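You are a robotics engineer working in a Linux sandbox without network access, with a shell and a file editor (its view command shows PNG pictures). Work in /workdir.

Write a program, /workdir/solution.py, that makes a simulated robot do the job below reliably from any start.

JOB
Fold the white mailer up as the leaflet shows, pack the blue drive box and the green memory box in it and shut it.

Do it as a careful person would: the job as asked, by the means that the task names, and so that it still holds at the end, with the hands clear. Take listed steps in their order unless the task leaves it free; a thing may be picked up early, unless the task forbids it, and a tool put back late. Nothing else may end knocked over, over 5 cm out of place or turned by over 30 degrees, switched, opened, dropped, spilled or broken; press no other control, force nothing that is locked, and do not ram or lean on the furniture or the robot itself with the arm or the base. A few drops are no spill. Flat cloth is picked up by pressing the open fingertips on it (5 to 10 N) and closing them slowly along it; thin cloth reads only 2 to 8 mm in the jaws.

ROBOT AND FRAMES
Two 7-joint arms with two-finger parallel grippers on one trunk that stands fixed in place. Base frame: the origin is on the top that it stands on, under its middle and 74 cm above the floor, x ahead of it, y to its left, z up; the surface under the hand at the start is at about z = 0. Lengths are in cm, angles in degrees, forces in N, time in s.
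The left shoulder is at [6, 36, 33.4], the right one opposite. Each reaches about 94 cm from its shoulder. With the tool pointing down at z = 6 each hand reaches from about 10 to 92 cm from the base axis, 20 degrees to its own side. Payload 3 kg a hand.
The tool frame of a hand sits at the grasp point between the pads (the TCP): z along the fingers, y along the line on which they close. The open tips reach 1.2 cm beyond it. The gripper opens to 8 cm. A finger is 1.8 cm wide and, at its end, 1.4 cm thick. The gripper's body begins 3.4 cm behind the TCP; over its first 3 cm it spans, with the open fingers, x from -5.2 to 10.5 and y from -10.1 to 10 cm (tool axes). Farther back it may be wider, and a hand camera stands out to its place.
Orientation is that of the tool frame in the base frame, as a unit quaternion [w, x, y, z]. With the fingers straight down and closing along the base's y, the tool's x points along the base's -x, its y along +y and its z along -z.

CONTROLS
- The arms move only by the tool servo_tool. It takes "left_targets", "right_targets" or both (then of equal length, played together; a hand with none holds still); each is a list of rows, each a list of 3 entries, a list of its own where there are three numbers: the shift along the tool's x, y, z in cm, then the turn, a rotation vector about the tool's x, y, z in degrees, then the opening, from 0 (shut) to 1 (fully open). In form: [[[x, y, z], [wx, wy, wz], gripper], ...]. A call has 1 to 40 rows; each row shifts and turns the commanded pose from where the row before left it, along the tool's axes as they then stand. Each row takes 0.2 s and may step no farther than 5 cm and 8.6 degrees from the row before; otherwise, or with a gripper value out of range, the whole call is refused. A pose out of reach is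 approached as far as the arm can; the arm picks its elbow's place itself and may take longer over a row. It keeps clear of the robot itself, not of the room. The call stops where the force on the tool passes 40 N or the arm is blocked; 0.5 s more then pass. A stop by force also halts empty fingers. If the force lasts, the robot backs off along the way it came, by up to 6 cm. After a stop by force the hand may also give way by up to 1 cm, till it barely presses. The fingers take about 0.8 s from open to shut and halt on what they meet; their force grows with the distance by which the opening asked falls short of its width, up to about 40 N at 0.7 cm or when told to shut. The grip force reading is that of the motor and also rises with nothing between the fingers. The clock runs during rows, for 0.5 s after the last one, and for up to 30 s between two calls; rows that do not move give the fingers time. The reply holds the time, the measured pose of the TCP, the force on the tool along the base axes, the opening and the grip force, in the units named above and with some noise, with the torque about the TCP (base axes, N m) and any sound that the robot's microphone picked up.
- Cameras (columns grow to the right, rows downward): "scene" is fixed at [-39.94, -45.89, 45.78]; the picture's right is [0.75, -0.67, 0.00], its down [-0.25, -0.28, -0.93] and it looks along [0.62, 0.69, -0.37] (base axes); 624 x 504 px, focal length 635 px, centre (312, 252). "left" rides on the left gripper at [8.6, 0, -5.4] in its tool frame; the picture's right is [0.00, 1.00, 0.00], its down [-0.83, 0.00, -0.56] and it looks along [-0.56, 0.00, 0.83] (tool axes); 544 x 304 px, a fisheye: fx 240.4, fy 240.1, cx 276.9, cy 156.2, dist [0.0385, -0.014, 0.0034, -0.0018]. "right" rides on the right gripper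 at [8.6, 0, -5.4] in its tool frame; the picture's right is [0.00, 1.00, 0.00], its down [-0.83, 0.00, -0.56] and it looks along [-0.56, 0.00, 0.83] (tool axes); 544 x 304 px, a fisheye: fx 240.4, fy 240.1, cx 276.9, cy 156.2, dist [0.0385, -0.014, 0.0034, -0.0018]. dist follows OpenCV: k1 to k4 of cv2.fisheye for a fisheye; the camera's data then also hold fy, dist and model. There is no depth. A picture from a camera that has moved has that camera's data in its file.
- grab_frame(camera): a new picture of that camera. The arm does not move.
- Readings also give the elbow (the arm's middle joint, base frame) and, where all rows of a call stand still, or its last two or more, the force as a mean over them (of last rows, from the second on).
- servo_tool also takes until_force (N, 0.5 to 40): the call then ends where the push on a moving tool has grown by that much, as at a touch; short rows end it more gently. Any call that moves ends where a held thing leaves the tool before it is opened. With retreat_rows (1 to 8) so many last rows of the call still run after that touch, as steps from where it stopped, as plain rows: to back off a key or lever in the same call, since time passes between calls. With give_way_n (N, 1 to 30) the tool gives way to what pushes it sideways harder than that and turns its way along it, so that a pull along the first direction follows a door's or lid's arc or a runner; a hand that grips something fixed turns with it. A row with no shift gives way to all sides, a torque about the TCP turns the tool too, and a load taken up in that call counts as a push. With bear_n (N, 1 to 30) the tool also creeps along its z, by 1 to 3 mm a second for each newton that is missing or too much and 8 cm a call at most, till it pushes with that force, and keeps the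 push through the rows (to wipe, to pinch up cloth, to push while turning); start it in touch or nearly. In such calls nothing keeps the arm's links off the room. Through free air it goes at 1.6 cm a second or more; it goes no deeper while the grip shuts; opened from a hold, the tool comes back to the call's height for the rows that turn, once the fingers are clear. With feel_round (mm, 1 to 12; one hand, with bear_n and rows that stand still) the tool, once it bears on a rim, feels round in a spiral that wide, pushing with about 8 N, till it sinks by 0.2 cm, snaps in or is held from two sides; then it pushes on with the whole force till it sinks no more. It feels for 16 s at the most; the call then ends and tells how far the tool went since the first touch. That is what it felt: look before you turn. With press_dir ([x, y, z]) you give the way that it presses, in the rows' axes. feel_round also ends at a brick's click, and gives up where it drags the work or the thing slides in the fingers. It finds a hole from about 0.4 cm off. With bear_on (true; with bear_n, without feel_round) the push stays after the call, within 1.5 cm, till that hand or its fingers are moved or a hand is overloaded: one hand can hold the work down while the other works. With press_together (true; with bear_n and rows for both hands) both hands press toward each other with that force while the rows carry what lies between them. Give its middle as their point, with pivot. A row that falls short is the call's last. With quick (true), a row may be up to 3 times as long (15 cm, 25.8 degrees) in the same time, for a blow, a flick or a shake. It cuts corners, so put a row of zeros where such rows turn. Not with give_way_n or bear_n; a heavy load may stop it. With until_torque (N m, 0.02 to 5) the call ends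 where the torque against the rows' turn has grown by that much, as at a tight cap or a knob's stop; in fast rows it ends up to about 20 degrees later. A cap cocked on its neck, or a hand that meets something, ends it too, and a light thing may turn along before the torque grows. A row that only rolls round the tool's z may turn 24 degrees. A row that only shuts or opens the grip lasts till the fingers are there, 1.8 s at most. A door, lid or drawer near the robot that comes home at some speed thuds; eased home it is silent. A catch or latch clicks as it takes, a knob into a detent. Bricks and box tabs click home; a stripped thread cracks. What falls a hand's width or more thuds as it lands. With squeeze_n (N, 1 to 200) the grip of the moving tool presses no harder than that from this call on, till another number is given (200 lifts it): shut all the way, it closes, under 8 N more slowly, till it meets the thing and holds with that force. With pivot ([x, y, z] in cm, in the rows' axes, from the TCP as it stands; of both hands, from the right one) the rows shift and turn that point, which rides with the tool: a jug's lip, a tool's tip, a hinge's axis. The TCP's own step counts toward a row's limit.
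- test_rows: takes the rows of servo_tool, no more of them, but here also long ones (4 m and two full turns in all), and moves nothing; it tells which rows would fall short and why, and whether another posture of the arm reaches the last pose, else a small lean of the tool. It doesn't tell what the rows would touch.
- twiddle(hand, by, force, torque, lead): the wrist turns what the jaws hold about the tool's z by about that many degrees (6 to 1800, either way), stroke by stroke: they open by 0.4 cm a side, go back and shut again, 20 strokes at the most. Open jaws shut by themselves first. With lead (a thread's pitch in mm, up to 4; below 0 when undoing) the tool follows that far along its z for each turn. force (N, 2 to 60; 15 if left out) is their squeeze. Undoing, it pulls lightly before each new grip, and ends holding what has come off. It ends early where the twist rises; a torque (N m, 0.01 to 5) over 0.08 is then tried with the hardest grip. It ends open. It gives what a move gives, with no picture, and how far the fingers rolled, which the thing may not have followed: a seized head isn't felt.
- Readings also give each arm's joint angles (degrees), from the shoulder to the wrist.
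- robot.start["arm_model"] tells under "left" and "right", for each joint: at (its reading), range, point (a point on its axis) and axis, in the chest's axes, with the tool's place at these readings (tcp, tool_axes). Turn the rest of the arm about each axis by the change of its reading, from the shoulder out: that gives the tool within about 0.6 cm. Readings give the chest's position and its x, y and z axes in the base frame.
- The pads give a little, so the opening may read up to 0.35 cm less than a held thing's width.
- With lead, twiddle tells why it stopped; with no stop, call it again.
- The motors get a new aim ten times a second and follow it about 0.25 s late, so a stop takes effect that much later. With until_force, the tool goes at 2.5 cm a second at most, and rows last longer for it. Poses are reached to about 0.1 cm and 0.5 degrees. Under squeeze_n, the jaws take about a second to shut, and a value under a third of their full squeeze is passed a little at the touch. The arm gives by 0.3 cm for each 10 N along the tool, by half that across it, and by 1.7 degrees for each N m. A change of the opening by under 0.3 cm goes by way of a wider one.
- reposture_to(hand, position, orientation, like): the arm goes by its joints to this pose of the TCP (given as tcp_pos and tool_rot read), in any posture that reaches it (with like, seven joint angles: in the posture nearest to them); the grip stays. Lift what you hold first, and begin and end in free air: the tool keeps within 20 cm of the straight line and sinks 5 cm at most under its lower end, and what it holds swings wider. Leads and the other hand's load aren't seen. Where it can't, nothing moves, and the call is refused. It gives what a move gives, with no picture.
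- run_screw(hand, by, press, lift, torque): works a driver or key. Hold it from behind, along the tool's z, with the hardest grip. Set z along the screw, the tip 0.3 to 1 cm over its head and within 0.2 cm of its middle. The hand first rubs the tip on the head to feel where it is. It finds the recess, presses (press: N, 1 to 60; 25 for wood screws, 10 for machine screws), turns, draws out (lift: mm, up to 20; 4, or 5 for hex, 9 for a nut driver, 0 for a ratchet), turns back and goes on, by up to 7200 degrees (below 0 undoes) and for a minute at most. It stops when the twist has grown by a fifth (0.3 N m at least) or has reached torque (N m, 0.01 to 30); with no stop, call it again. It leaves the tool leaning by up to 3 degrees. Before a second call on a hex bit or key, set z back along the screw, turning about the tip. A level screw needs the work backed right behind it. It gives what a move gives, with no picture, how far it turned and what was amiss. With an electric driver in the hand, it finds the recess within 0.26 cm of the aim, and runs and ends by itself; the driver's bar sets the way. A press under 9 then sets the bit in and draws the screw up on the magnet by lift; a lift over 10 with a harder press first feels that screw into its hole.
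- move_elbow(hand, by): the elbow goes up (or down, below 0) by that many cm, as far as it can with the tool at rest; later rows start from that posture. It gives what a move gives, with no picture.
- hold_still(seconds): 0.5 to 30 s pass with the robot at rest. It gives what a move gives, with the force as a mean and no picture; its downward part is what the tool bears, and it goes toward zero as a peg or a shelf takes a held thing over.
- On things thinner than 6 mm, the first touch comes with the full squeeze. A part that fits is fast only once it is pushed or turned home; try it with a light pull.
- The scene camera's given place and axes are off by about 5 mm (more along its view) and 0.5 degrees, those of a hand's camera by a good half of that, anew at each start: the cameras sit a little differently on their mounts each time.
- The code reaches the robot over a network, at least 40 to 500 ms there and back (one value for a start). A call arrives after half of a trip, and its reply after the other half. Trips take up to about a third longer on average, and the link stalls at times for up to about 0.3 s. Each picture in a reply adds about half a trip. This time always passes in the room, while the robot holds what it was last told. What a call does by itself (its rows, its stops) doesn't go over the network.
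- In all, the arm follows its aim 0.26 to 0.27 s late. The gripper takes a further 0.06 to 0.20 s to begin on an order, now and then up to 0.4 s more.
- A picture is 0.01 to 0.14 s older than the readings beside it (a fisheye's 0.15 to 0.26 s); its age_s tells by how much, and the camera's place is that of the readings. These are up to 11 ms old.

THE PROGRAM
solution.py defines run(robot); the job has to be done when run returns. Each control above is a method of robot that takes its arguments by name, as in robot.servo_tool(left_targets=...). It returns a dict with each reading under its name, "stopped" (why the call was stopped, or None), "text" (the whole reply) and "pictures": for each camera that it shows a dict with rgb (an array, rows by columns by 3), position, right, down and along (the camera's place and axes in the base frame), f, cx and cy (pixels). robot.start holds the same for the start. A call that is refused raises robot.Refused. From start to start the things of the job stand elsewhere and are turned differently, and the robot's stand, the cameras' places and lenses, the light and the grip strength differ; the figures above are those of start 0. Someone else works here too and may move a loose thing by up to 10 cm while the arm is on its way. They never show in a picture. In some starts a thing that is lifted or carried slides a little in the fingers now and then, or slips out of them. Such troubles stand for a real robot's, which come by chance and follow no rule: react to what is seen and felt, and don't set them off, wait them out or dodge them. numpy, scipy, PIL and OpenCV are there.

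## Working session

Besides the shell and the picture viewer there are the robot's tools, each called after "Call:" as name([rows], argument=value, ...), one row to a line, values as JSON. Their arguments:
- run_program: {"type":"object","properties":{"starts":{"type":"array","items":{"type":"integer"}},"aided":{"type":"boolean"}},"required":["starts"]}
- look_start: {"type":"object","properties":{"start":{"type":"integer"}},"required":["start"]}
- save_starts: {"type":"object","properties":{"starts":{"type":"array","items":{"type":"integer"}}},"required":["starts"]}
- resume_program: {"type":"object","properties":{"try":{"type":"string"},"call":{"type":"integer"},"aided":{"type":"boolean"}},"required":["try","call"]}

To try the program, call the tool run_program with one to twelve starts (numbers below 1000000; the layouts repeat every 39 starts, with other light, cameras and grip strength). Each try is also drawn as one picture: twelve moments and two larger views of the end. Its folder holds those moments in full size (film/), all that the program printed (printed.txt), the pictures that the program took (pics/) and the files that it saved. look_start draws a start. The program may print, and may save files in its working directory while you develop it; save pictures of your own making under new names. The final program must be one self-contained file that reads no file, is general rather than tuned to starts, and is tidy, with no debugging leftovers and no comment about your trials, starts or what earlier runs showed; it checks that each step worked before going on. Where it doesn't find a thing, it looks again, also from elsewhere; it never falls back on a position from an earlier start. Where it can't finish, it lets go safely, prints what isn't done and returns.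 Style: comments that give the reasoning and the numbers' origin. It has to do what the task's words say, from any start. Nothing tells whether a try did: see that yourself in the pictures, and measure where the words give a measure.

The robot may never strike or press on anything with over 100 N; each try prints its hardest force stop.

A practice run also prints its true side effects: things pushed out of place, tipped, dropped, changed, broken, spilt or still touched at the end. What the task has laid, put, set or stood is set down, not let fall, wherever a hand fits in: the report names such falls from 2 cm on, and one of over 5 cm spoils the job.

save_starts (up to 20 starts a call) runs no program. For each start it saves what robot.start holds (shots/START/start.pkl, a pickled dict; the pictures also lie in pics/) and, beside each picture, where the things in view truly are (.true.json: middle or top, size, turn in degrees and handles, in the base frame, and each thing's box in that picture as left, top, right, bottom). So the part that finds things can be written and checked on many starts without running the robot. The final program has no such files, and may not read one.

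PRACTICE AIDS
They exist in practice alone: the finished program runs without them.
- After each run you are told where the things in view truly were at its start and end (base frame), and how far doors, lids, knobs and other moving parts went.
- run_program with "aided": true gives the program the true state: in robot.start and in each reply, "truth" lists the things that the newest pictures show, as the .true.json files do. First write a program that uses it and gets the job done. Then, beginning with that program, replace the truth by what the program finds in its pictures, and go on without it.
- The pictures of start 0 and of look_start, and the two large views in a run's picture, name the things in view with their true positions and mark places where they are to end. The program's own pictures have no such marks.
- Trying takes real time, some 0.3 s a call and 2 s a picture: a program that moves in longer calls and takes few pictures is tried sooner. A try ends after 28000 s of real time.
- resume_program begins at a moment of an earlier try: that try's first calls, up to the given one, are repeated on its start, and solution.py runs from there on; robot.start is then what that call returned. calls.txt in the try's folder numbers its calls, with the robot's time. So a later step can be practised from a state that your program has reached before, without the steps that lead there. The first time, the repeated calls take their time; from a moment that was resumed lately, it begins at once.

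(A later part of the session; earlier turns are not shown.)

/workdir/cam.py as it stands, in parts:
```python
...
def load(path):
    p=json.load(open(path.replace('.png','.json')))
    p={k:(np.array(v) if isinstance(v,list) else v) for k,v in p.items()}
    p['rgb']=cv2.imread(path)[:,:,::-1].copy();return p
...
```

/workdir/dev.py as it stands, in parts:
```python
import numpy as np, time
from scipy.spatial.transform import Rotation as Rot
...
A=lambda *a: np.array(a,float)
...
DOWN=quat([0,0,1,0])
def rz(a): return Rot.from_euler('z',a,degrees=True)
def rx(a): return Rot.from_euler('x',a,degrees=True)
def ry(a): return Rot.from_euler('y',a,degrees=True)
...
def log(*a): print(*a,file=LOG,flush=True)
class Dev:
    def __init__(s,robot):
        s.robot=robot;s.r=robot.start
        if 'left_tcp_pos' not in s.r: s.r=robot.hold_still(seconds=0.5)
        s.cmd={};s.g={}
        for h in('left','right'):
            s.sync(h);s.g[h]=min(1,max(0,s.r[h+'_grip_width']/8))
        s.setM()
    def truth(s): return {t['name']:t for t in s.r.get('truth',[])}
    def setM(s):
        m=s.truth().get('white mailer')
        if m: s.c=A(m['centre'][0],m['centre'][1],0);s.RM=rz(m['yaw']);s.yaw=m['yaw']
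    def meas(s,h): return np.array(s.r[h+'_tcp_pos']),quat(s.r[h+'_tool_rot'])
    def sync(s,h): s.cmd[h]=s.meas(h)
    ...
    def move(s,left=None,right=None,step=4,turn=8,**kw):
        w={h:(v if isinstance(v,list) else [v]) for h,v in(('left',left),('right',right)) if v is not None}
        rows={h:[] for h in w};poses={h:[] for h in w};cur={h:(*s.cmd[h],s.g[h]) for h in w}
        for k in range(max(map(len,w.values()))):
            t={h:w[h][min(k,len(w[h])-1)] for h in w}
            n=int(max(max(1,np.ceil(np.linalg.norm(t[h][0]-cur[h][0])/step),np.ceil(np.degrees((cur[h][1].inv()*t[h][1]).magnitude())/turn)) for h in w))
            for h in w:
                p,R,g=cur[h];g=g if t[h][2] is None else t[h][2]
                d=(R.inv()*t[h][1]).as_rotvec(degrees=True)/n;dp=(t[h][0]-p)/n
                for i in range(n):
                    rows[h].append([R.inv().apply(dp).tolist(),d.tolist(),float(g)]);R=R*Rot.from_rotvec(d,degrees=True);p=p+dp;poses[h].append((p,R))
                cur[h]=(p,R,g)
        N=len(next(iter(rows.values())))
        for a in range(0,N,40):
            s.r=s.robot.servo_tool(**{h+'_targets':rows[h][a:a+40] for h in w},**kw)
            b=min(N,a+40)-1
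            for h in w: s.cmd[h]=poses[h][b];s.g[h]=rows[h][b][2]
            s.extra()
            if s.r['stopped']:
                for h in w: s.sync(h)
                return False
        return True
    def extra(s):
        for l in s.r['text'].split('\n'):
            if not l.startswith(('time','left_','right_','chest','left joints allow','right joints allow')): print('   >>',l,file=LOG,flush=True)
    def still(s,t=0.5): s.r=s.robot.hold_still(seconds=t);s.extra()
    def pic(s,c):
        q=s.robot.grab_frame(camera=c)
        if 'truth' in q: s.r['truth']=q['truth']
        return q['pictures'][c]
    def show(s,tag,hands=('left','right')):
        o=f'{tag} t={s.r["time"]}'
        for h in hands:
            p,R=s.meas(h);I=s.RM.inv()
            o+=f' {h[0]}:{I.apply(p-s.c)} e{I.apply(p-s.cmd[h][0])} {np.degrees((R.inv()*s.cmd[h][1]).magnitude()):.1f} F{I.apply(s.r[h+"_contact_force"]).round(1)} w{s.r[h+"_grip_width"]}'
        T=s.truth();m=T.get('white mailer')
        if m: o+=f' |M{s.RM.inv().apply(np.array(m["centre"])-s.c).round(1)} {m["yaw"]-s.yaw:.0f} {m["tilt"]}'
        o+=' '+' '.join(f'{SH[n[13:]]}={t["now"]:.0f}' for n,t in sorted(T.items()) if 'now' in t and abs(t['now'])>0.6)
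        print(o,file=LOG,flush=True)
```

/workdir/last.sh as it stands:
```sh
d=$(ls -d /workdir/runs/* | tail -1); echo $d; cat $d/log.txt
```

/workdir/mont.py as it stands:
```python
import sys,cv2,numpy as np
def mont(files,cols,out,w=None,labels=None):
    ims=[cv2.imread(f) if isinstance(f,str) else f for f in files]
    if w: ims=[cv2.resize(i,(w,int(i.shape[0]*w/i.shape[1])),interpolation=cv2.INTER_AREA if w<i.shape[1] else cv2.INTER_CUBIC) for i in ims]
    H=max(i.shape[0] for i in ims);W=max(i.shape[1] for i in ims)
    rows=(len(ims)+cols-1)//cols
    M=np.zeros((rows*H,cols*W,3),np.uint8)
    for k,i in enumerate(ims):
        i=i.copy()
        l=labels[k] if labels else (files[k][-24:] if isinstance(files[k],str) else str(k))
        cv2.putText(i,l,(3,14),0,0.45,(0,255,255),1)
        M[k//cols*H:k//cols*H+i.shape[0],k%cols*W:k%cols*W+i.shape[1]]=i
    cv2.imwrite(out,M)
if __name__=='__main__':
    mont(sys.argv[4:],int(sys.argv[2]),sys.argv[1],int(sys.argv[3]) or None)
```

View /tmp/a.png

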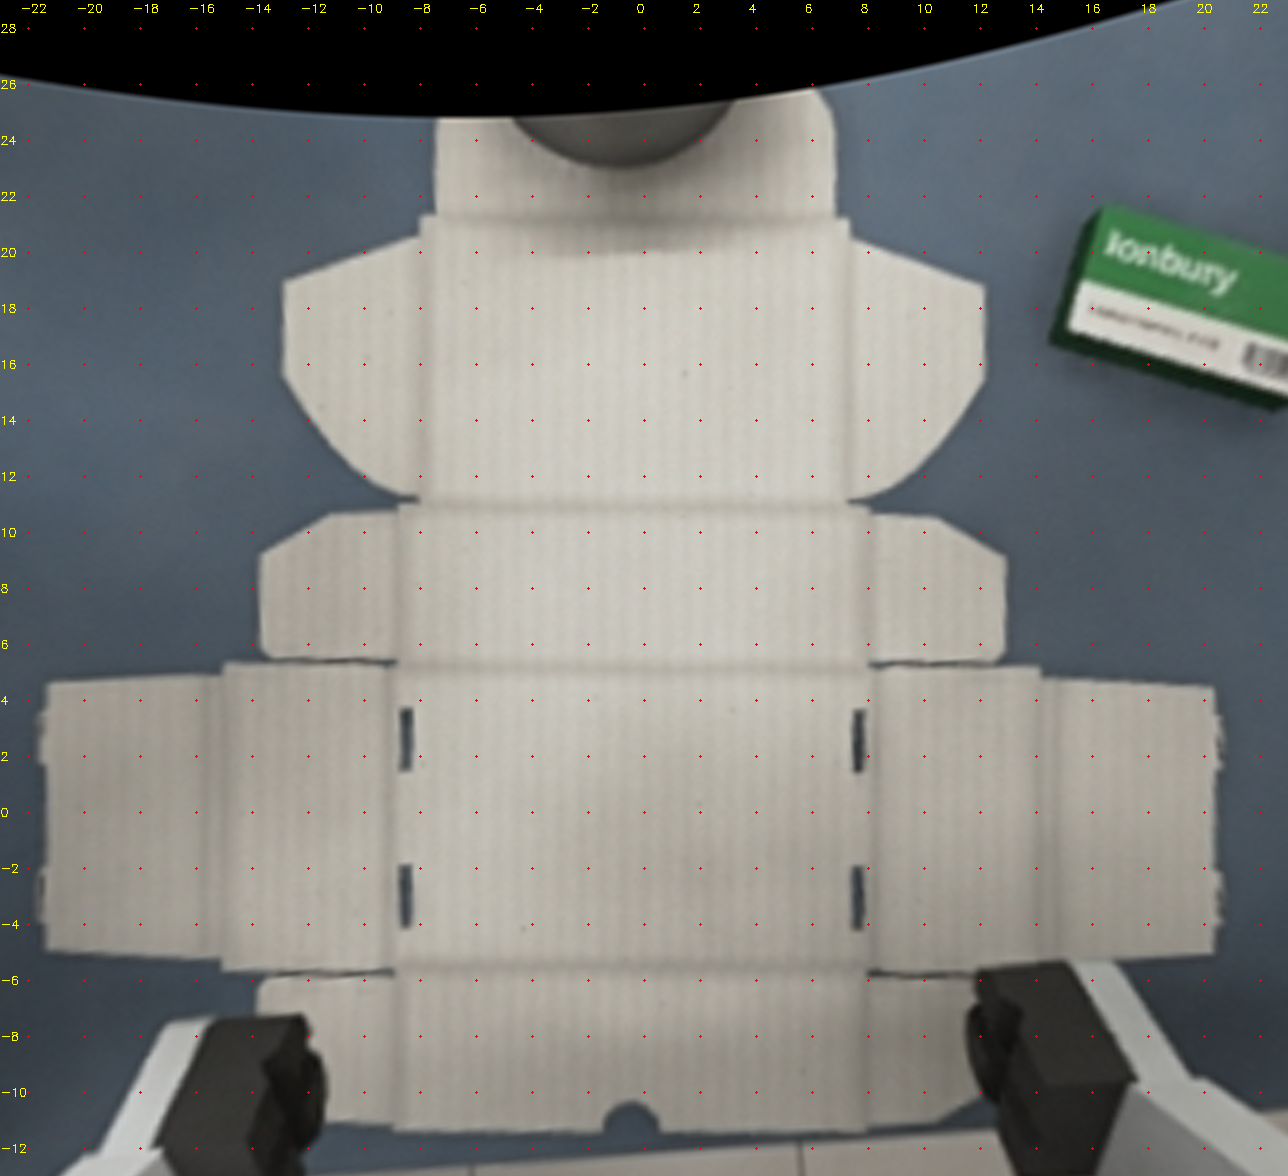

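```bash
cd /workdir; python3 - <<'E'
s=open('model.py').read()
s=s.replace("'osmesa'","'disable'")
s=s[:s.index('_r={}')]+'''
def cast(m,d,look,az,el,span,size,scale=1):
    """near-orthographic ray-cast view, span = width of the view"""
    a,e=np.radians([az,el]);f=np.array([np.cos(a)*np.cos(e),np.sin(a)*np.cos(e),-np.sin(e)]);r=np.array([np.sin(a),-np.cos(a),0]);dn=np.cross(f,r)
    W,H=size;D=200*scale;u,v=np.meshgrid((np.arange(W)-W/2)/W*span,(np.arange(H)-H/2)/W*span)
    V=(f*D+u[...,None]*r+v[...,None]*dn).reshape(-1,3);V/=np.linalg.norm(V,axis=1)[:,None]
    m.geom_group[:]=(m.geom_rgba[:,3]<.99);out=None
    for g in(0,1):
        gid=np.zeros(W*H,np.int32);ds=np.zeros(W*H);N=np.zeros(W*H*3);grp=np.zeros(6,np.uint8);grp[g]=1
        mujoco.mj_multiRay(m,d,look-f*D,V.ravel(),grp,1,-1,gid,ds,N,W*H,1e4)
        N=N.reshape(-1,3);L=-f*.6-dn*.6+r*.45
        col=m.geom_rgba[gid,:3]*(.45+.55*np.clip(N@L,0,1))[:,None]
        if g==0:
            col[gid<0]=.1;out=col;d0=np.where(gid<0,1e9,ds);G=gid.reshape(H,W)
            edge=np.zeros((H,W),bool);edge[1:]|=G[1:]!=G[:-1];edge[:,1:]|=G[:,1:]!=G[:,:-1];out[edge.ravel()]*=.6
        else:
            al=(m.geom_rgba[gid,3]*((gid>=0)&(ds<d0)))[:,None];out=out*(1-al)+col*al
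    return (out.reshape(H,W,3)[:,:,::-1]*255).astype(np.uint8)
def render(S,az,el,span=45,look=(0,2,5),size=(400,300),yaw=None,c=None):
    """az in the mailer frame: 90 looks from the front, 180 from the right"""
    setstate(S);mujoco.mj_comPos(m,d);yaw=S['R'].as_euler('zyx',degrees=True)[0] if yaw is None else yaw
    return cast(m,d,np.array(S['c'] if c is None else c)+Rot.from_euler('z',yaw,degrees=True).apply(look),az+yaw,el,span,size)
'''
open('model.py','w').write(s)
E
python3 - <<'E'
import time
from model import *
import cv2
q=[31.4, 26.9, 2.9, 144.4, -7.9, 8.9, 41.9];p,R,_,_=fk('left',q);print(p,R.as_quat())
q2=[5.5, -5.3, 39.6, 155.6, 7.1, 28.5, -51.5];p2,R2,_,_=fk('right',q2);print(p2)
S=dict(ang=dict(F=90,B=90,rfe=90,rbe=90,ro=90,rt=90,ri=90),c=(28,0,0),R=Rot.from_euler('z',90,degrees=True),left=(p,R,0,q),right=(p2,R2,4,q2))
t=time.time();cv2.imwrite('/tmp/m.png',render(S,120,25,80,size=(600,450)));print(time.time()-t)
E
```

```text
[41.90865349  9.96520509  0.45790439] [-8.82918984e-04  9.99999027e-01 -3.34693063e-04 -1.02700459e-03]
[35.11667444 -8.0544494  15.01916908]
0.2040848731994629
```

View /tmp/m.png

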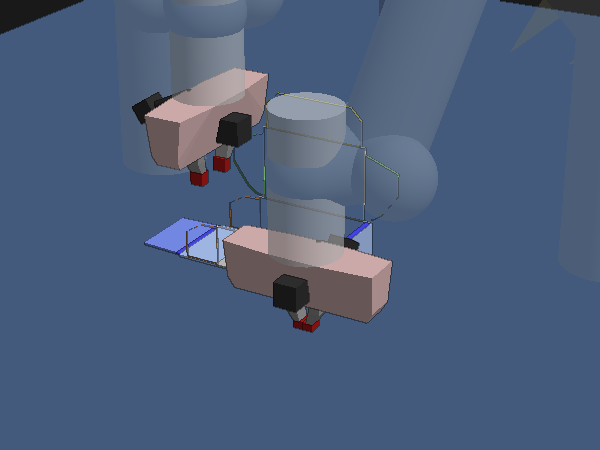

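```bash
cd /workdir; python3 - <<'E'
s=open('model.py').read()
s=s.replace('{x:.3f}" for v in V','{x+_rg.uniform(-.008,.008):.4f}" for v in V').replace("def _mesh","_rg=np.random.default_rng(0)\ndef _mesh")
open('model.py','w').write(s)
s=open('dev.py').read()
s=s.replace("import numpy as np, time","import numpy as np, time, pickle")
s=s.replace("    def extra(s):\n","    def extra(s):\n        pickle.dump({k:v for k,v in s.r.items() if k!='pictures'},ST);ST.flush();s.n=getattr(s,'n',0)+1\n")
s=s.replace("class Dev:","ST=open('states.pkl','wb')\nclass Dev:").replace("o=f'{tag} t={s.r[\"time\"]}'","o=f'{s.n-1} {tag}'")
s+='''
def pose(s,psi=0,lean=0,pitch=0):
    """hand of side s: camera outward at psi 0, to the back at 90; lean outward; pitch to the front"""
    return rx(pitch)*ry(s*lean)*rz((180 if s>0 else 0)+s*psi)*DOWN
cs=lambda a:np.cos(np.radians(a));sn=lambda a:np.sin(np.radians(a))
'''
open('dev.py','w').write(s)
E
cat > view.py <<'E'
"""view.py idx,idx,.. az,el;az,el [span] [rundir]"""
import sys,glob,pickle,cv2
from model import *
from mont import mont
SH={'back wall':'B','front wall':'F','left back ear':'lbe','left front ear':'lfe','right back ear':'rbe','right front ear':'rfe','left inner wall':'li','right inner wall':'ri','left outer wall':'lo','right outer wall':'ro','left wall top':'lt','right wall top':'rt','lid':'lid','tuck flap':'tuck','left lid wing':'lw','right lid wing':'rw'}
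def states(run=None):
    run=run or sorted(glob.glob('/workdir/runs/*'))[-1];f=open(run+'/states.pkl','rb');out=[];ang={};M=None;leaf=None
    while True:
        try: r=pickle.load(f)
        except EOFError: return out
        T={t['name']:t for t in r.get('truth',[])};M=T.get('white mailer',M)
        if 'mailer leaflet' in T: t=T['mailer leaflet'];leaf=(*t['centre'][:2],t['yaw'])
        ang={**ang,**{SH[n[13:]]:t['now'] for n,t in T.items() if 'now' in t}}
        S=dict(ang=ang,c=np.array(M['centre'])-[0,0,.2],R=Rot.from_euler('z',M['yaw'],degrees=True),leaf=leaf,r=r)
        for h in('left','right'): S[h]=(np.array(r[h+'_tcp_pos']),Rot.from_quat(np.roll(r[h+'_tool_rot'],-1)),r[h+'_grip_width'],r[h+'_joint angles'])
        out.append(S)
if __name__=='__main__':
    SS=states(sys.argv[4] if len(sys.argv)>4 else None);idx=eval('['+sys.argv[1]+']');V=[eval(v) for v in sys.argv[2].split(';')];span=float(sys.argv[3]) if len(sys.argv)>3 else 45
    mont([render(SS[i],*v,span,size=(360,260)) for v in V for i in idx],min(len(idx),4),'/tmp/m.png',labels=[str(i) for v in V for i in idx])
E
cat > solution.py <<'E'
import sys; sys.path.insert(0,'/workdir')
from dev import *
TIP=(0,0,1.2)
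def run(robot):
    d=Dev(robot);W=d.W
    R=pose(1)
    d.move(left=[W([0,0,10],R,1,TIP),W([0,0,1],R,1,TIP)])
    d.move(left=W([0,0,-.1],R,1,TIP),step=.2);d.show('press')
    d.c=A(33,0,0)
    d.move(left=W([0,0,-.1],R,1,TIP),step=1);d.show('drag')
    d.move(left=W([14,3,25],pose(1,0,-10),1,TIP),right=W([-14,3,25],pose(-1,0,-10),1,TIP));d.still()
    d.pic('left');d.pic('right');d.pic('scene');d.still();d.setM();log(len(d.truth()));d.show('seen')
    # hold the lid, stand the right wing up
    Rh=pose(-1,0,25)
    d.move(right=[W([-9,13,10],Rh,1,TIP),W([-9,13,1.2],Rh,1,TIP)]);d.move(right=W([-9,13,0],Rh,1,TIP),step=.2);d.show('hold')
    Rq=pose(1,-90,15);C=(0,1,1.2);log(Rq.apply([0,1,0]));C=(0,np.sign(Rq.apply([0,1,0])[0]),1.2)
    d.move(left=[W([13.3,17.4,10],Rq,.25,C),W([13.3,17.4,1],Rq,.25,C)])
    d.move(left=[W([13.3,17.4,.08],pose(1,-90,0),.25,C)],step=.3);d.show('edge')
E
cat > /tmp/x.py <<'E'
s=open('/workdir/solution.py').read()
s=s[:s.index("    Rq=pose")]+'''    Rp=pose(1);C=(-.89,0,1.2)
    d.move(left=[W([13.3,17.4,10],Rp,0,C),W([13.3,17.4,1],Rp,0,C)])
    arc=lambda a,r:W([7.7+r*cs(a)+.15*sn(a),17.4,.15+r*sn(a)-.1*cs(a)],Rp,0,C)
    d.move(left=[arc(0,5.6),arc(0,4.65)]+[arc(a,4.65) for a in(10,20,30,40)],step=.3);d.show('lift')
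    d.move(left=[arc(a,4) for a in range(50,101,10)],step=1);d.show('up')
    d.move(left=[arc(60,4.5),arc(45,9)]);d.show('off')
    d.move(right=[W([-9,13,3],Rh,1,TIP),W([-4,-6,3],Rh,1,TIP),W([-4,-6,1.2],Rh,1,TIP)]);d.move(right=W([-4,-6,-.2],Rh,1,TIP),step=.2);d.show('hold')
    Rq=pose(1,-90)
    d.move(left=[W([9.5,17.4,8],Rq,.8,TIP),W([9.5,17.4,2.5],Rq,.8,TIP),W([7.7,17.4,2.5],Rq,.8,TIP)],step=2)
    d.move(left=W([7.7,17.4,2.5],Rq,0,TIP));d.show('grip')
    def Z(b,l): return W(A(7.7,5.4+5.9*cs(b),.15+5.9*sn(b))+rx(l).apply([0,6.1,2.35])-A(0,.25*(b<90),0),rx(l)*Rq,0,TIP)
    for b in range(15,151,15):
        if not d.move(left=[Z(b-7.5,0),Z(b,0)],step=.3): break
        d.show(f'Z{b}')
    d.move(left=[Z(a,0) for a in range(b,int(b*.6)-1,-10)],step=.5);d.show('back')
    d.move(left=(*d.cmd['left'],1));d.show('open')
    p,R=d.cmd['left'];d.move(left=(p+A(0,0,10),R,1));d.show('away')
'''
open('/workdir/solution.py','w').write(s)
E
python3 /tmp/x.py
```

```text
(no output)
```

Call:
run_program(starts=[10], aided=true)

```text
start 10: the program ran to its end; ended at 60 s after 32 calls; force stops 1, the hardest at 40 N; side effects: none; picture: runs/009_start10/film.png
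truly, at the start (base frame, cm): white mailer middle [21.1, -2.2, 0.2], turned 90.0 degrees; blue drive box middle [30.6, -29.8, 0.8], turned -65.0 degrees; white mailer inside top [20.7, -2.2, 0.3], turned 90.0 degrees; green memory box middle [29.6, 29.7, 0.8], turned 146.0 degrees
truly, at the end (base frame, cm): white mailer middle [21.1, -2.2, 0.2], turned 90.0 degrees; blue drive box middle [30.6, -29.8, 0.8], turned -65.0 degrees; white mailer inside top [20.7, -2.2, 0.3], turned 90.0 degrees; green memory box middle [29.6, 29.7, 0.8], turned 146.0 degrees; white mailer left front ear middle [29.3, -13.1, 0.2], turned to 0.0 degrees (shut 90.0, open 0.0); white mailer front wall middle [29.4, -2.2, 0.2], turned to 0.0 degrees (shut 90.0, open 0.0); white mailer left outer wall middle [21.1, -14.0, 0.2], turned to 0.0 degrees (shut 90.0, open 0.0); white mailer left wall top middle [21.1, -17.3, 0.2], turned to -0.0 degrees (shut 90.0, open 0.0); white mailer left inner wall middle [21.1, -20.5, 0.2], turned to -0.0 degrees (shut 90.0, open 0.0); white mailer right back ear middle [12.9, 8.7, 0.2], turned to 0.0 degrees (shut 90.0, open 0.0); white mailer right front ear middle [29.3, 8.7, 0.2], turned to 0.0 degrees (shut 90.0, open 0.0); white mailer right lid wing middle [4.5, 7.7, 0.2], turned to -0.0 degrees (shut 90.0, open 0.0); white mailer left back ear middle [12.9, -13.1, 0.2], turned to 0.0 degrees (shut 90.0, open 0.0); white mailer back wall middle [12.7, -2.2, 0.2], turned to 0.0 degrees (shut 90.0, open 0.0); white mailer right outer wall middle [21.1, 9.6, 0.2], turned to 0.0 degrees (shut 90.0, open 0.0); white mailer right wall top middle [21.1, 12.9, 0.2], turned to -0.0 degrees (shut 90.0, open 0.0)
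truly, parts that move: white mailer front wall turns from 90 (shut) to 0 (open) degrees: 0 at the start, 0 to 0 on the way, 0 at the end; white mailer back wall turns from 90 (shut) to 0 (open) degrees: -0 at the start, -0 to -0 on the way, 0 at the end; white mailer left outer wall turns from 90 (shut) to 0 (open) degrees: -0 at the start, -0 to -0 on the way, 0 at the end; white mailer right outer wall turns from 90 (shut) to 0 (open) degrees: -0 at the start, -0 to -0 on the way, 0 at the end; white mailer left front ear turns from 90 (shut) to 0 (open) degrees: -0 at the start, -0 to -0 on the way, 0 at the end; white mailer right front ear turns from 90 (shut) to 0 (open) degrees: -0 at the start, -0 to -0 on the way, 0 at the end; white mailer left back ear turns from 90 (shut) to 0 (open) degrees: 0 at the start, 0 to 0 on the way, 0 at the end; white mailer right back ear turns from 90 (shut) to 0 (open) degrees: 0 at the start, 0 to 0 on the way, 0 at the end
```

```bash
cd /workdir; sh last.sh | sed 's/  */ /g'
```

```text
/workdir/runs/009_start10
1 press l:[-0.05 -0.04 1.52] e[-0.05 -0.04 0.42] 0.2 F[2.5 0.5 9.4] w8.0 r:[-32.07 -34.36 31.45] e[-0.01 0.01 0. ] 0.0 F[-0. 0.6 0.2] w7.99 |M[0. 0. 0.2] 0 0 
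 >> stops so far: 1, the hardest at 40 N
 >> stopped in row 2 (left hand): the force on the tool passed its limit at 40 N (the readings are from after the stop); the commanded pose is now the measured one
2 drag l:[-2.21 11.66 1.53] e[0. 0. 0.] 0.0 F[ 0.5 -0.2 1.1] w8.0 r:[-34.27 -22.46 31.44] e[-0.01 0.01 -0.01] 0.0 F[-0.2 -0.2 -0.6] w7.99 |M[-2.2 11.9 0.2] 0 0 
 >> stops so far: 1, the hardest at 40 N
 >> stops so far: 1, the hardest at 40 N
 >> stops so far: 1, the hardest at 40 N
16
5 seen l:[15.97 -8.97 25.83] e[-0.02 -0.07 -0.35] 0.4 F[-0.2 -0. -0.2] w8.0 r:[-11.55 -8.91 25.99] e[ 0.04 -0.01 -0.19] 0.1 F[-0.1 -0. 0. ] w7.99 |M[0. 0. 0.2] 0 0 
 >> right hand out of reach, approached as far as the arm can: row 4 (row 4: joint 2, 4 at its end (1 is at the shoulder); short by 2.5 cm and 3.0 degrees)
 >> the right upper arm leant on something, up to 7 N
 >> stops so far: 1, the hardest at 40 N
 >> right hand out of reach, approached as far as the arm can: row 4 (row 4: joint 2, 4 at its end (1 is at the shoulder); short by 0.3 cm and 0.0 degrees)
 >> stops so far: 1, the hardest at 40 N
7 hold l:[15.98 -8.96 25.83] e[-0.01 -0.06 -0.35] 0.4 F[ 0.5 -0.2 0.4] w8.0 r:[-10.39 1.32 18.42] e[ -0.88 -11.68 17.33] 18.7 F[ 0.6 0.5 -0.1] w7.99 |M[0. 0. 0.2] 0 0 
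 >> left hand out of reach, approached as far as the arm can: row 6 (row 6: joint 2, 4 at its end (1 is at the shoulder); short by 2.6 cm and 1.0 degrees)
 >> stops so far: 1, the hardest at 40 N
 >> stops so far: 1, the hardest at 40 N
9 lift l:[12.73 8.71 18.15] e[ 0.48 -8.69 13.89] 3.2 F[-0.5 0.1 -0.4] w0.0 r:[-10.39 1.32 18.42] e[ -0.88 -11.68 17.33] 18.7 F[-0.5 0.9 -0.3] w7.99 |M[0. 0. 0.2] 0 0 
 >> stops so far: 1, the hardest at 40 N
10 up l:[ 8.63 8.68 18.99] e[ 0.59 -8.72 13.68] 3.4 F[-0.2 0.3 -0.2] w0.0 r:[-10.39 1.32 18.42] e[ -0.88 -11.68 17.33] 18.7 F[ 0.1 -0.5 -0.3] w7.99 |M[0. 0. 0.2] 0 0 
 >> stops so far: 1, the hardest at 40 N
11 off l:[15.41 8.48 21.73] e[ 0.35 -8.92 14.09] 3.1 F[-0.3 0.6 -0.1] w0.0 r:[-10.39 1.32 18.42] e[ -0.88 -11.68 17.33] 18.7 F[-0.3 0.1 0.4] w7.99 |M[0. 0. 0.2] 0 0 
 >> right hand out of reach, approached as far as the arm can: row 5 (row 5: the arm would meet the robot's body; short by 3.9 cm and 0.0 degrees)
 >> stops so far: 1, the hardest at 40 N
 >> stops so far: 1, the hardest at 40 N
13 hold l:[15.4 8.49 21.73] e[ 0.34 -8.91 14.09] 3.3 F[ 0.7 -0.2 0.1] w0.0 r:[-7.09 -9.98 18.78] e[-2.58 -3.98 17.89] 18.5 F[-0.5 -0. -0.2] w7.99 |M[0. 0. 0.2] 0 0 
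 >> left hand out of reach, approached as far as the arm can: row 16 (row 16: the arm would meet the other arm; short by 0.7 cm and 0.0 degrees)
 >> stops so far: 1, the hardest at 40 N
 >> stops so far: 1, the hardest at 40 N
15 grip l:[ 8.9 8.6 17.25] e[ 1.2 -8.8 13.55] 3.4 F[-0.1 0.1 -0.6] w0.0 r:[-7.1 -9.99 18.78] e[-2.59 -3.99 17.89] 18.6 F[0.1 1. 0.3] w7.99 |M[0. 0. 0.2] 0 0 
 >> stops so far: 1, the hardest at 40 N
16 Z15 l:[ 8.94 8.32 18.45] e[ 1.24 -8.63 13.22] 3.4 F[0.2 0.3 0.4] w0.0 r:[-7.09 -9.98 18.78] e[-2.58 -3.98 17.89] 18.6 F[-0.2 0.2 -0.4] w7.99 |M[0. 0. 0.2] 0 0 
 >> stops so far: 1, the hardest at 40 N
17 Z30 l:[ 8.95 8.03 19.19] e[ 1.25 -8.33 12.54] 3.4 F[ 0.8 -0.7 -0.5] w0.0 r:[-7.1 -9.99 18.78] e[-2.59 -3.99 17.89] 18.6 F[0.2 0.1 0. ] w7.99 |M[0. 0. 0.2] 0 0 
 >> left hand out of reach, approached as far as the arm can: row 4 (row 4: the arm would meet the other arm; short by 0.3 cm and 0.0 degrees)
 >> stops so far: 1, the hardest at 40 N
18 Z45 l:[ 8.92 7.94 19.4 ] e[ 1.22 -7.48 11.53] 3.4 F[-0.7 -0.7 -0.6] w0.0 r:[-7.1 -9.99 18.78] e[-2.59 -3.99 17.89] 18.6 F[ 0.1 0.3 -0.4] w7.99 |M[0. 0. 0.2] 0 0 
 >> left hand out of reach, approached as far as the arm can: row 6 (row 6: the arm would meet the other arm; short by 0.3 cm and 0.0 degrees)
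 >> stops so far: 1, the hardest at 40 N
19 Z60 l:[ 8.99 7.13 20.09] e[ 1.29 -7.07 11.28] 3.4 F[ 0.2 0.4 -1. ] w0.0 r:[-7.1 -9.99 18.78] e[-2.59 -3.99 17.89] 18.6 F[ 0.6 -0.6 -0.1] w7.99 |M[0. 0. 0.2] 0 0 
 >> stops so far: 1, the hardest at 40 N
20 Z75 l:[ 9.02 6.84 20.23] e[ 1.32 -5.94 10.83] 3.4 F[-0.1 0.2 -0.3] w0.0 r:[-7.1 -9.99 18.78] e[-2.59 -3.99 17.89] 18.6 F[ 0.1 0.3 -0.2] w7.99 |M[0. 0. 0.2] 0 0 
 >> stops so far: 1, the hardest at 40 N
21 Z90 l:[ 9.1 6.19 20.29] e[ 1.4 -5.31 10.69] 3.4 F[ 0. -0.2 0.1] w0.0 r:[-7.1 -9.99 18.78] e[-2.59 -3.99 17.89] 18.6 F[ 0.1 0.3 -0.2] w7.99 |M[0. 0. 0.2] 0 0 
 >> left hand out of reach, approached as far as the arm can: row 3 (row 3: the arm would meet the other arm; short by 0.3 cm and 0.0 degrees)
 >> stops so far: 1, the hardest at 40 N
22 Z105 l:[ 9.19 5.89 20.28] e[ 1.49 -4.08 10.88] 3.4 F[-0.2 -0.8 -0.8] w0.0 r:[-7.1 -9.99 18.78] e[-2.59 -3.99 17.89] 18.6 F[-0.5 -0.5 -0.2] w7.99 |M[0. 0. 0.2] 0 0 
 >> stops so far: 1, the hardest at 40 N
23 Z120 l:[ 9.21 5.5 20.05] e[ 1.51 -3.05 11.24] 3.6 F[ 0.2 -0.2 0. ] w0.0 r:[-7.1 -9.99 18.78] e[-2.59 -3.99 17.89] 18.6 F[-0.5 0.1 -0.4] w7.99 |M[0. 0. 0.2] 0 0 
 >> stops so far: 1, the hardest at 40 N
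24 Z135 l:[ 9.3 5.19 19.86] e[ 1.6 -2.14 11.99] 3.4 F[ 0.7 -0.1 -0.7] w0.0 r:[-7.1 -9.99 18.78] e[-2.59 -3.99 17.89] 18.6 F[0.6 0.8 0.1] w7.99 |M[0. 0. 0.2] 0 0 
 >> stops so far: 1, the hardest at 40 N
25 Z150 l:[ 9.4 4.46 18.81] e[ 1.7 -1.93 12.16] 3.6 F[ 0.4 -0.2 0. ] w0.0 r:[-7.1 -9.99 18.78] e[-2.59 -3.99 17.89] 18.6 F[-0. 0.6 0.1] w7.99 |M[0. 0. 0.2] 0 0 
 >> stops so far: 1, the hardest at 40 N
26 back l:[ 9.23 9.5 21.73] e[ 1.53 -2. 12.13] 3.4 F[-0.7 -0.5 0.5] w0.0 r:[-7.1 -9.99 18.78] e[-2.59 -3.99 17.89] 18.6 F[ 0.1 -0.3 -0.8] w7.99 |M[0. 0. 0.2] 0 0 
 >> stops so far: 1, the hardest at 40 N
27 open l:[ 9.25 9.5 21.73] e[ 1.55 -2. 12.13] 3.4 F[ 0. -0.1 0.2] w8.01 r:[-7.1 -9.99 18.78] e[-2.59 -3.99 17.89] 18.6 F[ 0. 0. -0.2] w7.99 |M[0. 0. 0.2] 0 0 
 >> left hand out of reach, approached as far as the arm can: row 2 (row 2: the arm would meet the other arm; short by 3.3 cm and 0.0 degrees)
 >> stops so far: 1, the hardest at 40 N
28 away l:[ 9.07 9.35 25.05] e[ 1.37 -2.15 5.45] 3.4 F[-0.7 -0.1 -0.6] w8.01 r:[-7.1 -9.99 18.78] e[-2.59 -3.99 17.89] 18.6 F[-0.6 0.3 0.5] w7.99 |M[0. 0. 0.2] 0 0 
```

```bash
cd /workdir; sed -i "s/'right joints allow'))/'right joints allow','stops so far'))/" dev.py; cat > last.sh <<'E'
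d=$(ls -d /workdir/runs/* | tail -${1:-1}); for x in $d; do echo $x; sed 's/  */ /g;s/\[ /[/g;s/ \]/]/g;s/out of reach, approached as far as the arm can/OOR/;s/(1 is at the shoulder)//' $x/log.txt; done
E
python3 - <<'E'
s=open('dev.py').read()
s=s.replace("            if s.r['stopped']:","            if 'out of reach' in s.r['text'] and max(np.linalg.norm(s.meas(h)[0]-s.cmd[h][0]) for h in w)>1.5: s.show('FAIL');raise SystemError('reach')\n            if s.r['stopped']:")
open('dev.py','w').write(s)
E
cat > solution.py <<'E'
import sys; sys.path.insert(0,'/workdir')
from dev import *
TIP=(0,0,1.2)
def run(robot):
    d=Dev(robot);W=d.W;L=['left']
    R=pose(1)
    d.move(left=[W([18,-7.5,10],R,0,TIP),W([18,-7.5,1],R,0,TIP)])
    d.move(left=W([18,-7.5,.1],R,0,TIP),step=.2);d.show('down',L)
    for y in(-6.4,-6.1,-5.8,-5.5,-5,-4.5):
        if not d.move(left=W([18,y,.1],R,0,TIP),step=.2): break
        d.still(1);d.show('push',L)
    d.move(left=[W([18,-7.5,.1],R,0,TIP),W([18,-7.5,3],R,1,TIP),W([0,0,3],R,1,TIP),W([0,0,1],R,1,TIP)])
    d.move(left=W([0,0,.1],R,1,TIP),step=.2);d.show('press',L)
    for y in(-.2,-.4,-.6,-.8,-1,-1.5,-2):
        if not d.move(left=W([0,y,.1],R,1,TIP),step=.2): break
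        d.still(1);d.show('drag',L)
E
```

```text
(no output)
```

Call:
run_program(starts=[10], aided=true)

```text
start 10: the program ran to its end; ended at 44 s after 30 calls; force stops 0; side effects: mailer is still touched; mailer front is still touched; picture: runs/010_start10/film.png
truly, at the start (base frame, cm): white mailer middle [21.1, -2.2, 0.2], turned 90.0 degrees; blue drive box middle [30.6, -29.8, 0.8], turned -65.0 degrees; white mailer inside top [20.7, -2.2, 0.3], turned 90.0 degrees; green memory box middle [29.6, 29.7, 0.8], turned 146.0 degrees
truly, at the end (base frame, cm): white mailer middle [21.1, -2.3, 0.2], turned 93.0 degrees; blue drive box middle [30.6, -29.8, 0.8], turned -65.0 degrees; green memory box middle [29.6, 29.7, 0.8], turned 146.0 degrees; white mailer front wall middle [29.4, -1.8, 0.2], turned to 0.0 degrees (shut 90.0, open 0.0); white mailer back wall middle [12.7, -2.8, 0.2], turned to -0.0 degrees (shut 90.0, open 0.0); white mailer left outer wall middle [21.7, -14.1, 0.2], turned to 0.0 degrees (shut 90.0, open 0.0); white mailer right outer wall middle [20.4, 9.5, 0.2], turned to 0.0 degrees (shut 90.0, open 0.0); white mailer left front ear middle [29.9, -12.7, 0.2], turned to 0.0 degrees (shut 90.0, open 0.0); white mailer right front ear middle [28.6, 9.0, 0.2], turned to 0.0 degrees (shut 90.0, open 0.0); white mailer left back ear middle [13.5, -13.6, 0.2], turned to 0.0 degrees (shut 90.0, open 0.0); white mailer left wall top middle [21.9, -17.3, 0.2], turned to -0.0 degrees (shut 90.0, open 0.0); white mailer left inner wall middle [22.1, -20.6, 0.2], turned to -0.0 degrees (shut 90.0, open 0.0); white mailer right inner wall middle [20.0, 16.0, 0.2], turned to 0.0 degrees (shut 90.0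, open 0.0); white mailer lid middle [4.5, -3.2, 0.2], turned to 0.0 degrees (shut 90.0, open 0.0); white mailer left lid wing middle [5.0, -13.1, 0.2], turned to 0.0 degrees (shut 90.0, open 0.0); white mailer right lid wing middle [3.9, 6.6, 0.2], turned to 0.0 degrees (shut 90.0, open 0.0)
truly, parts that move: white mailer right front ear turns from 90 (shut) to 0 (open) degrees: -0 at the start, -0 to -0 on the way, 0 at the end; white mailer right inner wall turns from 90 (shut) to 0 (open) degrees: 0 at the start, 0 to 0 on the way, 0 at the end; white mailer right wall top turns from 90 (shut) to 0 (open) degrees: 0 at the start, 0 to 0 on the way, -0 at the end; white mailer right outer wall turns from 90 (shut) to 0 (open) degrees: -0 at the start, -0 to -0 on the way, 0 at the end; white mailer right back ear turns from 90 (shut) to 0 (open) degrees: 0 at the start, 0 to 0 on the way, 0 at the end; white mailer front wall turns from 90 (shut) to 0 (open) degrees: 0 at the start, 0 to 0 on the way, 0 at the end; white mailer back wall turns from 90 (shut) to 0 (open) degrees: -0 at the start, -0 to -0 on the way, -0 at the end; white mailer right lid wing turns from 90 (shut) to 0 (open) degrees: 0 at the start, 0 to 0 on the way, 0 at the end
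```

```bash
cd /workdir; sh last.sh
```

```text
/workdir/runs/010_start10
1 down l:[17.91 -7.51 1.42] e[-0.09 -0.01 0.12] 0.2 F[-0.4 0.3 -0.2] w0.03 |M[0. 0. 0.2] 0 0 
3 push l:[18.06 -6.51 1.28] e[0.06 -0.11 -0.02] 0.3 F[-0.5 0.1 0.5] w0.03 |M[0. 0. 0.2] 0 0 
5 push l:[18.04 -6.22 1.27] e[0.04 -0.12 -0.03] 0.2 F[-0. 0.1 -0.6] w0.03 |M[-0. 0.1 0.2] 0 0 
7 push l:[18.02 -5.82 1.28] e[0.02 -0.02 -0.02] 0.2 F[-0. 0.1 0.6] w0.03 |M[-0. 0.3 0.2] 1 0 
9 push l:[18. -5.59 1.27] e[0. -0.09 -0.03] 0.2 F[-0.6 -0.7 1.3] w0.03 |M[-0. 0.4 0.2] 1 0 
11 push l:[18. -5.07 1.25] e[0. -0.07 -0.05] 0.2 F[0. -0.5 0.2] w0.03 |M[-0. 0.6 0.2] 2 0 
13 push l:[18.03 -4.51 1.33] e[0.03 -0.01 0.03] 0.2 F[-0.1 -0.2 -1.] w0.03 |M[-0. 0.9 0.2] 3 0 
15 press l:[-0.01 0.02 1.54] e[-0.01 0.02 0.24] 0.2 F[2.5 0.6 6.1] w7.99 |M[-0. 0.9 0.2] 3 0 
17 drag l:[-0.08 -0.23 1.54] e[-0.08 -0.03 0.24] 0.2 F[0.5 1.9 7.4] w7.96 |M[-0. 0.8 0.2] 3 0 
19 drag l:[-0.08 -0.35 1.52] e[-0.08 0.05 0.22] 0.2 F[0.7 1.6 6.] w7.96 |M[-0. 0.7 0.2] 3 0 
21 drag l:[-0.05 -0.6 1.54] e[-0.05 0. 0.24] 0.2 F[1.2 1.4 5.6] w7.99 |M[-0. 0.6 0.2] 3 0 
23 drag l:[-0.08 -0.8 1.52] e[-0.08 0. 0.22] 0.2 F[2.1 2.5 9.6] w7.99 |M[-0. 0.5 0.2] 3 0 
25 drag l:[-0.1 -1. 1.52] e[-0.1 -0. 0.22] 0.2 F[0.1 2.4 8.4] w7.97 |M[-0.1 0.4 0.2] 3 0 
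27 drag l:[0.03 -1.38 1.53] e[0.03 0.12 0.23] 0.2 F[-1. 3. 9.1] w7.96 |M[-0. 0.3 0.2] 3 0 
29 drag l:[0.02 -1.93 1.53] e[0.02 0.07 0.23] 0.0 F[2.7 2.8 10.1] w7.95 |M[-0.1 -0. 0.2] 3 0 
```

```bash
cd /workdir; cat > solution.py <<'E'
import sys; sys.path.insert(0,'/workdir')
from dev import *
TIP=(0,0,1.22)
def run(robot):
    d=Dev(robot);W=d.W;L=['left']
    d.move(left=W([0,0,10],pose(1),0,TIP))
    k=1
    for lean,pitch,g,dep,step in((0,0,0,.2,.2),(0,0,.5,.2,.2),(0,0,.5,.2,.6),(20,0,.5,.2,.2),(20,0,.5,.2,.2),(20,0,.5,.2,.6),(20,0,0,.2,.2),(-20,0,0,.2,.2),(0,15,0,.2,.2),(0,15,0,.2,.2),(20,0,.5,.5,.2),(20,0,.5,.1,.2),(0,0,.5,.5,.2),(0,0,.5,.2,.05)):
        d.setM();R=pose(1,0,lean,pitch);z=.3+.89*abs(sn(lean))+1.34*abs(sn(pitch))-dep
        d.move(left=[W([0,0,2],R,g,TIP)]*5)
        d.move(left=W([0,0,z],R,g,TIP),step=.2);F0=d.r['left_contact_force'];z0=d.r['left_tcp_pos'][2]-d.cmd['left'][0][2]
        d.move(left=W([3*k,-.5,z],R,g,TIP),step=step);d.still(2);d.show(f'{lean,pitch,g,dep,step} {z0:.2f} {F0[2]}',L)
        p,R=d.cmd['left'];d.move(left=(p+A(0,0,2),R,g),step=1);k=-k
E
```

```text
(no output)
```

Call:
run_program(starts=[10], aided=true)

```text
start 10: the program ran to its end; ended at 168 s after 72 calls; force stops 4, the hardest at 40 N; side effects: none; picture: runs/011_start10/film.png
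truly, at the start (base frame, cm): white mailer middle [21.1, -2.2, 0.2], turned 90.0 degrees; blue drive box middle [30.6, -29.8, 0.8], turned -65.0 degrees; white mailer inside top [20.7, -2.2, 0.3], turned 90.0 degrees; green memory box middle [29.6, 29.7, 0.8], turned 146.0 degrees
truly, at the end (base frame, cm): white mailer middle [25.2, 2.5, 0.2], turned 94.0 degrees; blue drive box middle [30.6, -29.8, 0.8], turned -65.0 degrees; green memory box middle [29.6, 29.7, 0.8], turned 146.0 degrees; white mailer front wall middle [33.5, 3.1, 0.2], turned to 0.2 degrees (shut 90.0, open 0.0); white mailer back wall middle [16.8, 1.8, 0.2], turned to 0.0 degrees (shut 90.0, open 0.0); white mailer left outer wall middle [26.1, -9.3, 0.2], turned to 0.0 degrees (shut 90.0, open 0.0); white mailer left front ear middle [34.2, -7.7, 0.2], turned to 0.0 degrees (shut 90.0, open 0.0); white mailer left back ear middle [17.8, -9.0, 0.2], turned to 0.2 degrees (shut 90.0, open 0.0); white mailer left wall top middle [26.3, -12.6, 0.2], turned to 0.0 degrees (shut 90.0, open 0.0); white mailer right outer wall middle [24.3, 14.2, 0.2], turned to 0.0 degrees (shut 90.0, open 0.0); white mailer right front ear middle [32.5, 13.9, 0.2], turned to 0.0 degrees (shut 90.0, open 0.0); white mailer left inner wall middle [26.6, -15.8, 0.2], turned to -0.0 degrees (shut 90.0, open 0.0); white mailer right wall top middle [24.0, 17.5, 0.2], turned to -0.0 degrees (shut 90.0, open 0.0); white mailer lid middle [8.7, 1.2, 0.2], turned to -0.0 degrees (shut 90.0, open 0.0); white mailer left lid wing middle [9.4, -8.6, 0.2], turned to 0.1 degrees (shut 90.0, open 0.0); white mailer right inner wall middle [23.8, 20.7, 0.2], turned to -0.0 degrees (shut 90.0, open 0.0)
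truly, parts that move: white mailer front wall turns from 90 (shut) to 0 (open) degrees: 0 at the start, 0 to 0.2 on the way, 0.2 at the end; white mailer back wall turns from 90 (shut) to 0 (open) degrees: -0 at the start, -0 to -0 on the way, 0 at the end; white mailer right outer wall turns from 90 (shut) to 0 (open) degrees: -0 at the start, -0 to 0.1 on the way, 0 at the end; white mailer left outer wall turns from 90 (shut) to 0 (open) degrees: -0 at the start, -0 to 0.2 on the way, 0 at the end; white mailer right front ear turns from 90 (shut) to 0 (open) degrees: -0 at the start, -0 to -0 on the way, 0 at the end; white mailer left front ear turns from 90 (shut) to 0 (open) degrees: -0 at the start, -0 to -0 on the way, 0 at the end; white mailer right back ear turns from 90 (shut) to 0 (open) degrees: 0 at the start, 0 to 0 on the way, 0 at the end; white mailer left back ear turns from 90 (shut) to 0 (open) degrees: 0 at the start, 0 to 0.2 on the way, 0.2 at the end
```

```bash
cd /workdir; sh last.sh
```

```text
/workdir/runs/011_start10
4 (0, 0, 0, 0.2, 0.2) 0.19 8.0 l:[2.9 -0.46 1.51] e[-0.1 0.04 0.19] 0.3 F[-0.9 0.7 6.6] w0.03 |M[1.5 -0.2 0.2] 1 0 
 >> stopped in row 5 (left hand): the force on the tool passed its limit at 40 N (the readings are from after the stop); the commanded pose is now the measured one
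9 (0, 0, 0.5, 0.2, 0.2) 0.22 4.6 l:[-0.55 -0.14 1.57] e[-0.01 -0.02 0.01] 0.1 F[0.2 -1.3 -0.3] w4.0 |M[-0.4 0. 0.2] 0 0 
14 (0, 0, 0.5, 0.2, 0.6) 0.21 5.3 l:[2.77 -0.49 1.5] e[-0.23 0.01 0.18] 0.4 F[-3.1 -0.2 9.1] w4.0 |M[1.2 -0.2 0.2] 0 0 
 >> stopped in row 5 (left hand): the force on the tool passed its limit at 40 N (the readings are from after the stop); the commanded pose is now the measured one
19 (20, 0, 0.5, 0.2, 0.2) 0.20 8.8 l:[-0.14 -0.09 1.75] e[0. 0. 0.] 0.0 F[0. 0. 0.6] w4.0 |M[-0.4 -0.1 0.2] 0 0 
24 (20, 0, 0.5, 0.2, 0.2) 0.21 5.7 l:[3.29 -0.48 1.75] e[-0.13 0.02 0.2] 0.4 F[-2.5 1.7 8.1] w4.0 |M[2.1 -0.3 0.2] 1 0 
 >> stopped in row 2 (left hand): the force on the tool passed its limit at 40 N (the readings are from after the stop); the commanded pose is now the measured one
29 (20, 0, 0.5, 0.2, 0.6) 0.20 8.8 l:[0.34 -0.02 1.77] e[-0. -0.01 0.01] 0.0 F[0.7 0.4 -0.7] w4.0 |M[-0.1 -0.1 0.2] 0 0 
34 (20, 0, 0, 0.2, 0.2) 0.21 7.2 l:[3.34 -0.53 1.76] e[-0.07 -0.03 0.21] 0.4 F[-2.3 0.9 8.] w0.0 |M[1.9 -0.4 0.2] 1 0 
39 (-20, 0, 0, 0.2, 0.2) 0.21 7.5 l:[-3.32 -0.48 1.73] e[0.1 0.02 0.18] 0.4 F[6.5 3.2 15.2] w0.0 |M[-1.5 -0.4 0.2] -1 0 
44 (0, 15, 0, 0.2, 0.2) 0.10 9.9 l:[2.83 -0.83 1.72] e[-0.17 -0.01 0.09] 0.5 F[-3.8 -1.1 9.6] w0.0 |M[2.5 -0.5 0.2] 2 0 
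49 (0, 15, 0, 0.2, 0.2) 0.12 9.6 l:[-2.96 -0.86 1.7] e[0.04 -0.04 0.07] 0.3 F[4.4 -0.9 11.7] w0.0 |M[-2.7 -0.5 0.2] -1 0 
 >> stopped in row 16 (left hand): the force on the tool passed its limit at 40 N (the readings are from after the stop); the commanded pose is now the measured one
54 (20, 0, 0.5, 0.5, 0.2) 0.46 21.1 l:[2.71 -0.38 1.77] e[-0. -0.01 -0.01] 0.0 F[0.5 0.7 1.2] w4.01 |M[1.9 -0.4 0.2] 1 0 
59 (20, 0, 0.5, 0.1, 0.2) 0.09 6.7 l:[-2.72 -0.43 1.73] e[-0.13 0.07 0.08] 0.2 F[2.2 -0.4 4.7] w4.01 |M[-1.6 -0.1 0.2] 0 0 
64 (0, 0, 0.5, 0.5, 0.2) 0.48 14.8 l:[2.67 -0.58 1.55] e[-0.33 -0.08 0.53] 0.5 F[-4.5 0.9 11.4] w4.01 |M[1.5 -0.4 0.2] 0 0 
70 (0, 0, 0.5, 0.2, 0.05) 0.23 6.2 l:[-3.11 -0.59 1.52] e[-0.11 -0.09 0.2] 0.3 F[1.8 0.2 5.] w4.0 |M[-1.3 -0.3 0.2] 0 0 
```

```bash
cd /workdir; cat > solution.py <<'E'
import sys; sys.path.insert(0,'/workdir')
from dev import *
TIP=(0,0,1.22)
def run(robot):
    d=Dev(robot);W=d.W;L=['left']
    d.move(left=W([0,0,10],pose(1),0,TIP))
    for lean,pitch,bear,step in((0,15,0,.4),(0,15,3,.4),(15,15,0,.4),(15,15,3,.4),(0,-15,3,.4),(-15,30,3,.4),(0,5,3,.4),(0,0,3,.4),(0,15,3,1),(0,15,1.5,.4)):
      for k in(-1,1):
        d.setM();R=pose(1,0,lean,pitch)
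        z=.3-min(R.apply([a*.89,b*1.25,0])[2] for a in(-1,1) for b in(-1,1))-.08
        d.move(left=[W([0,-1,2],R,0,TIP)])
        d.move(left=W([0,-1,z],R,0,TIP),step=.2);F0=d.r['left_contact_force'];z0=d.r['left_tcp_pos'][2]-d.cmd['left'][0][2]
        d.move(left=W([6*k,-.3,z],R,0,TIP),step=step,**(dict(bear_n=bear,press_dir=R.inv().apply([0,0,-1]).tolist()) if bear else {}));d.show(f'{lean,pitch,bear,step} {z0:.2f} {F0[2]}',L)
        if bear: d.sync('left')
        p,R=d.cmd['left'];d.move(left=(p+A(0,0,2),R,0),step=1);d.sync('left')
E
```

```text
(no output)
```

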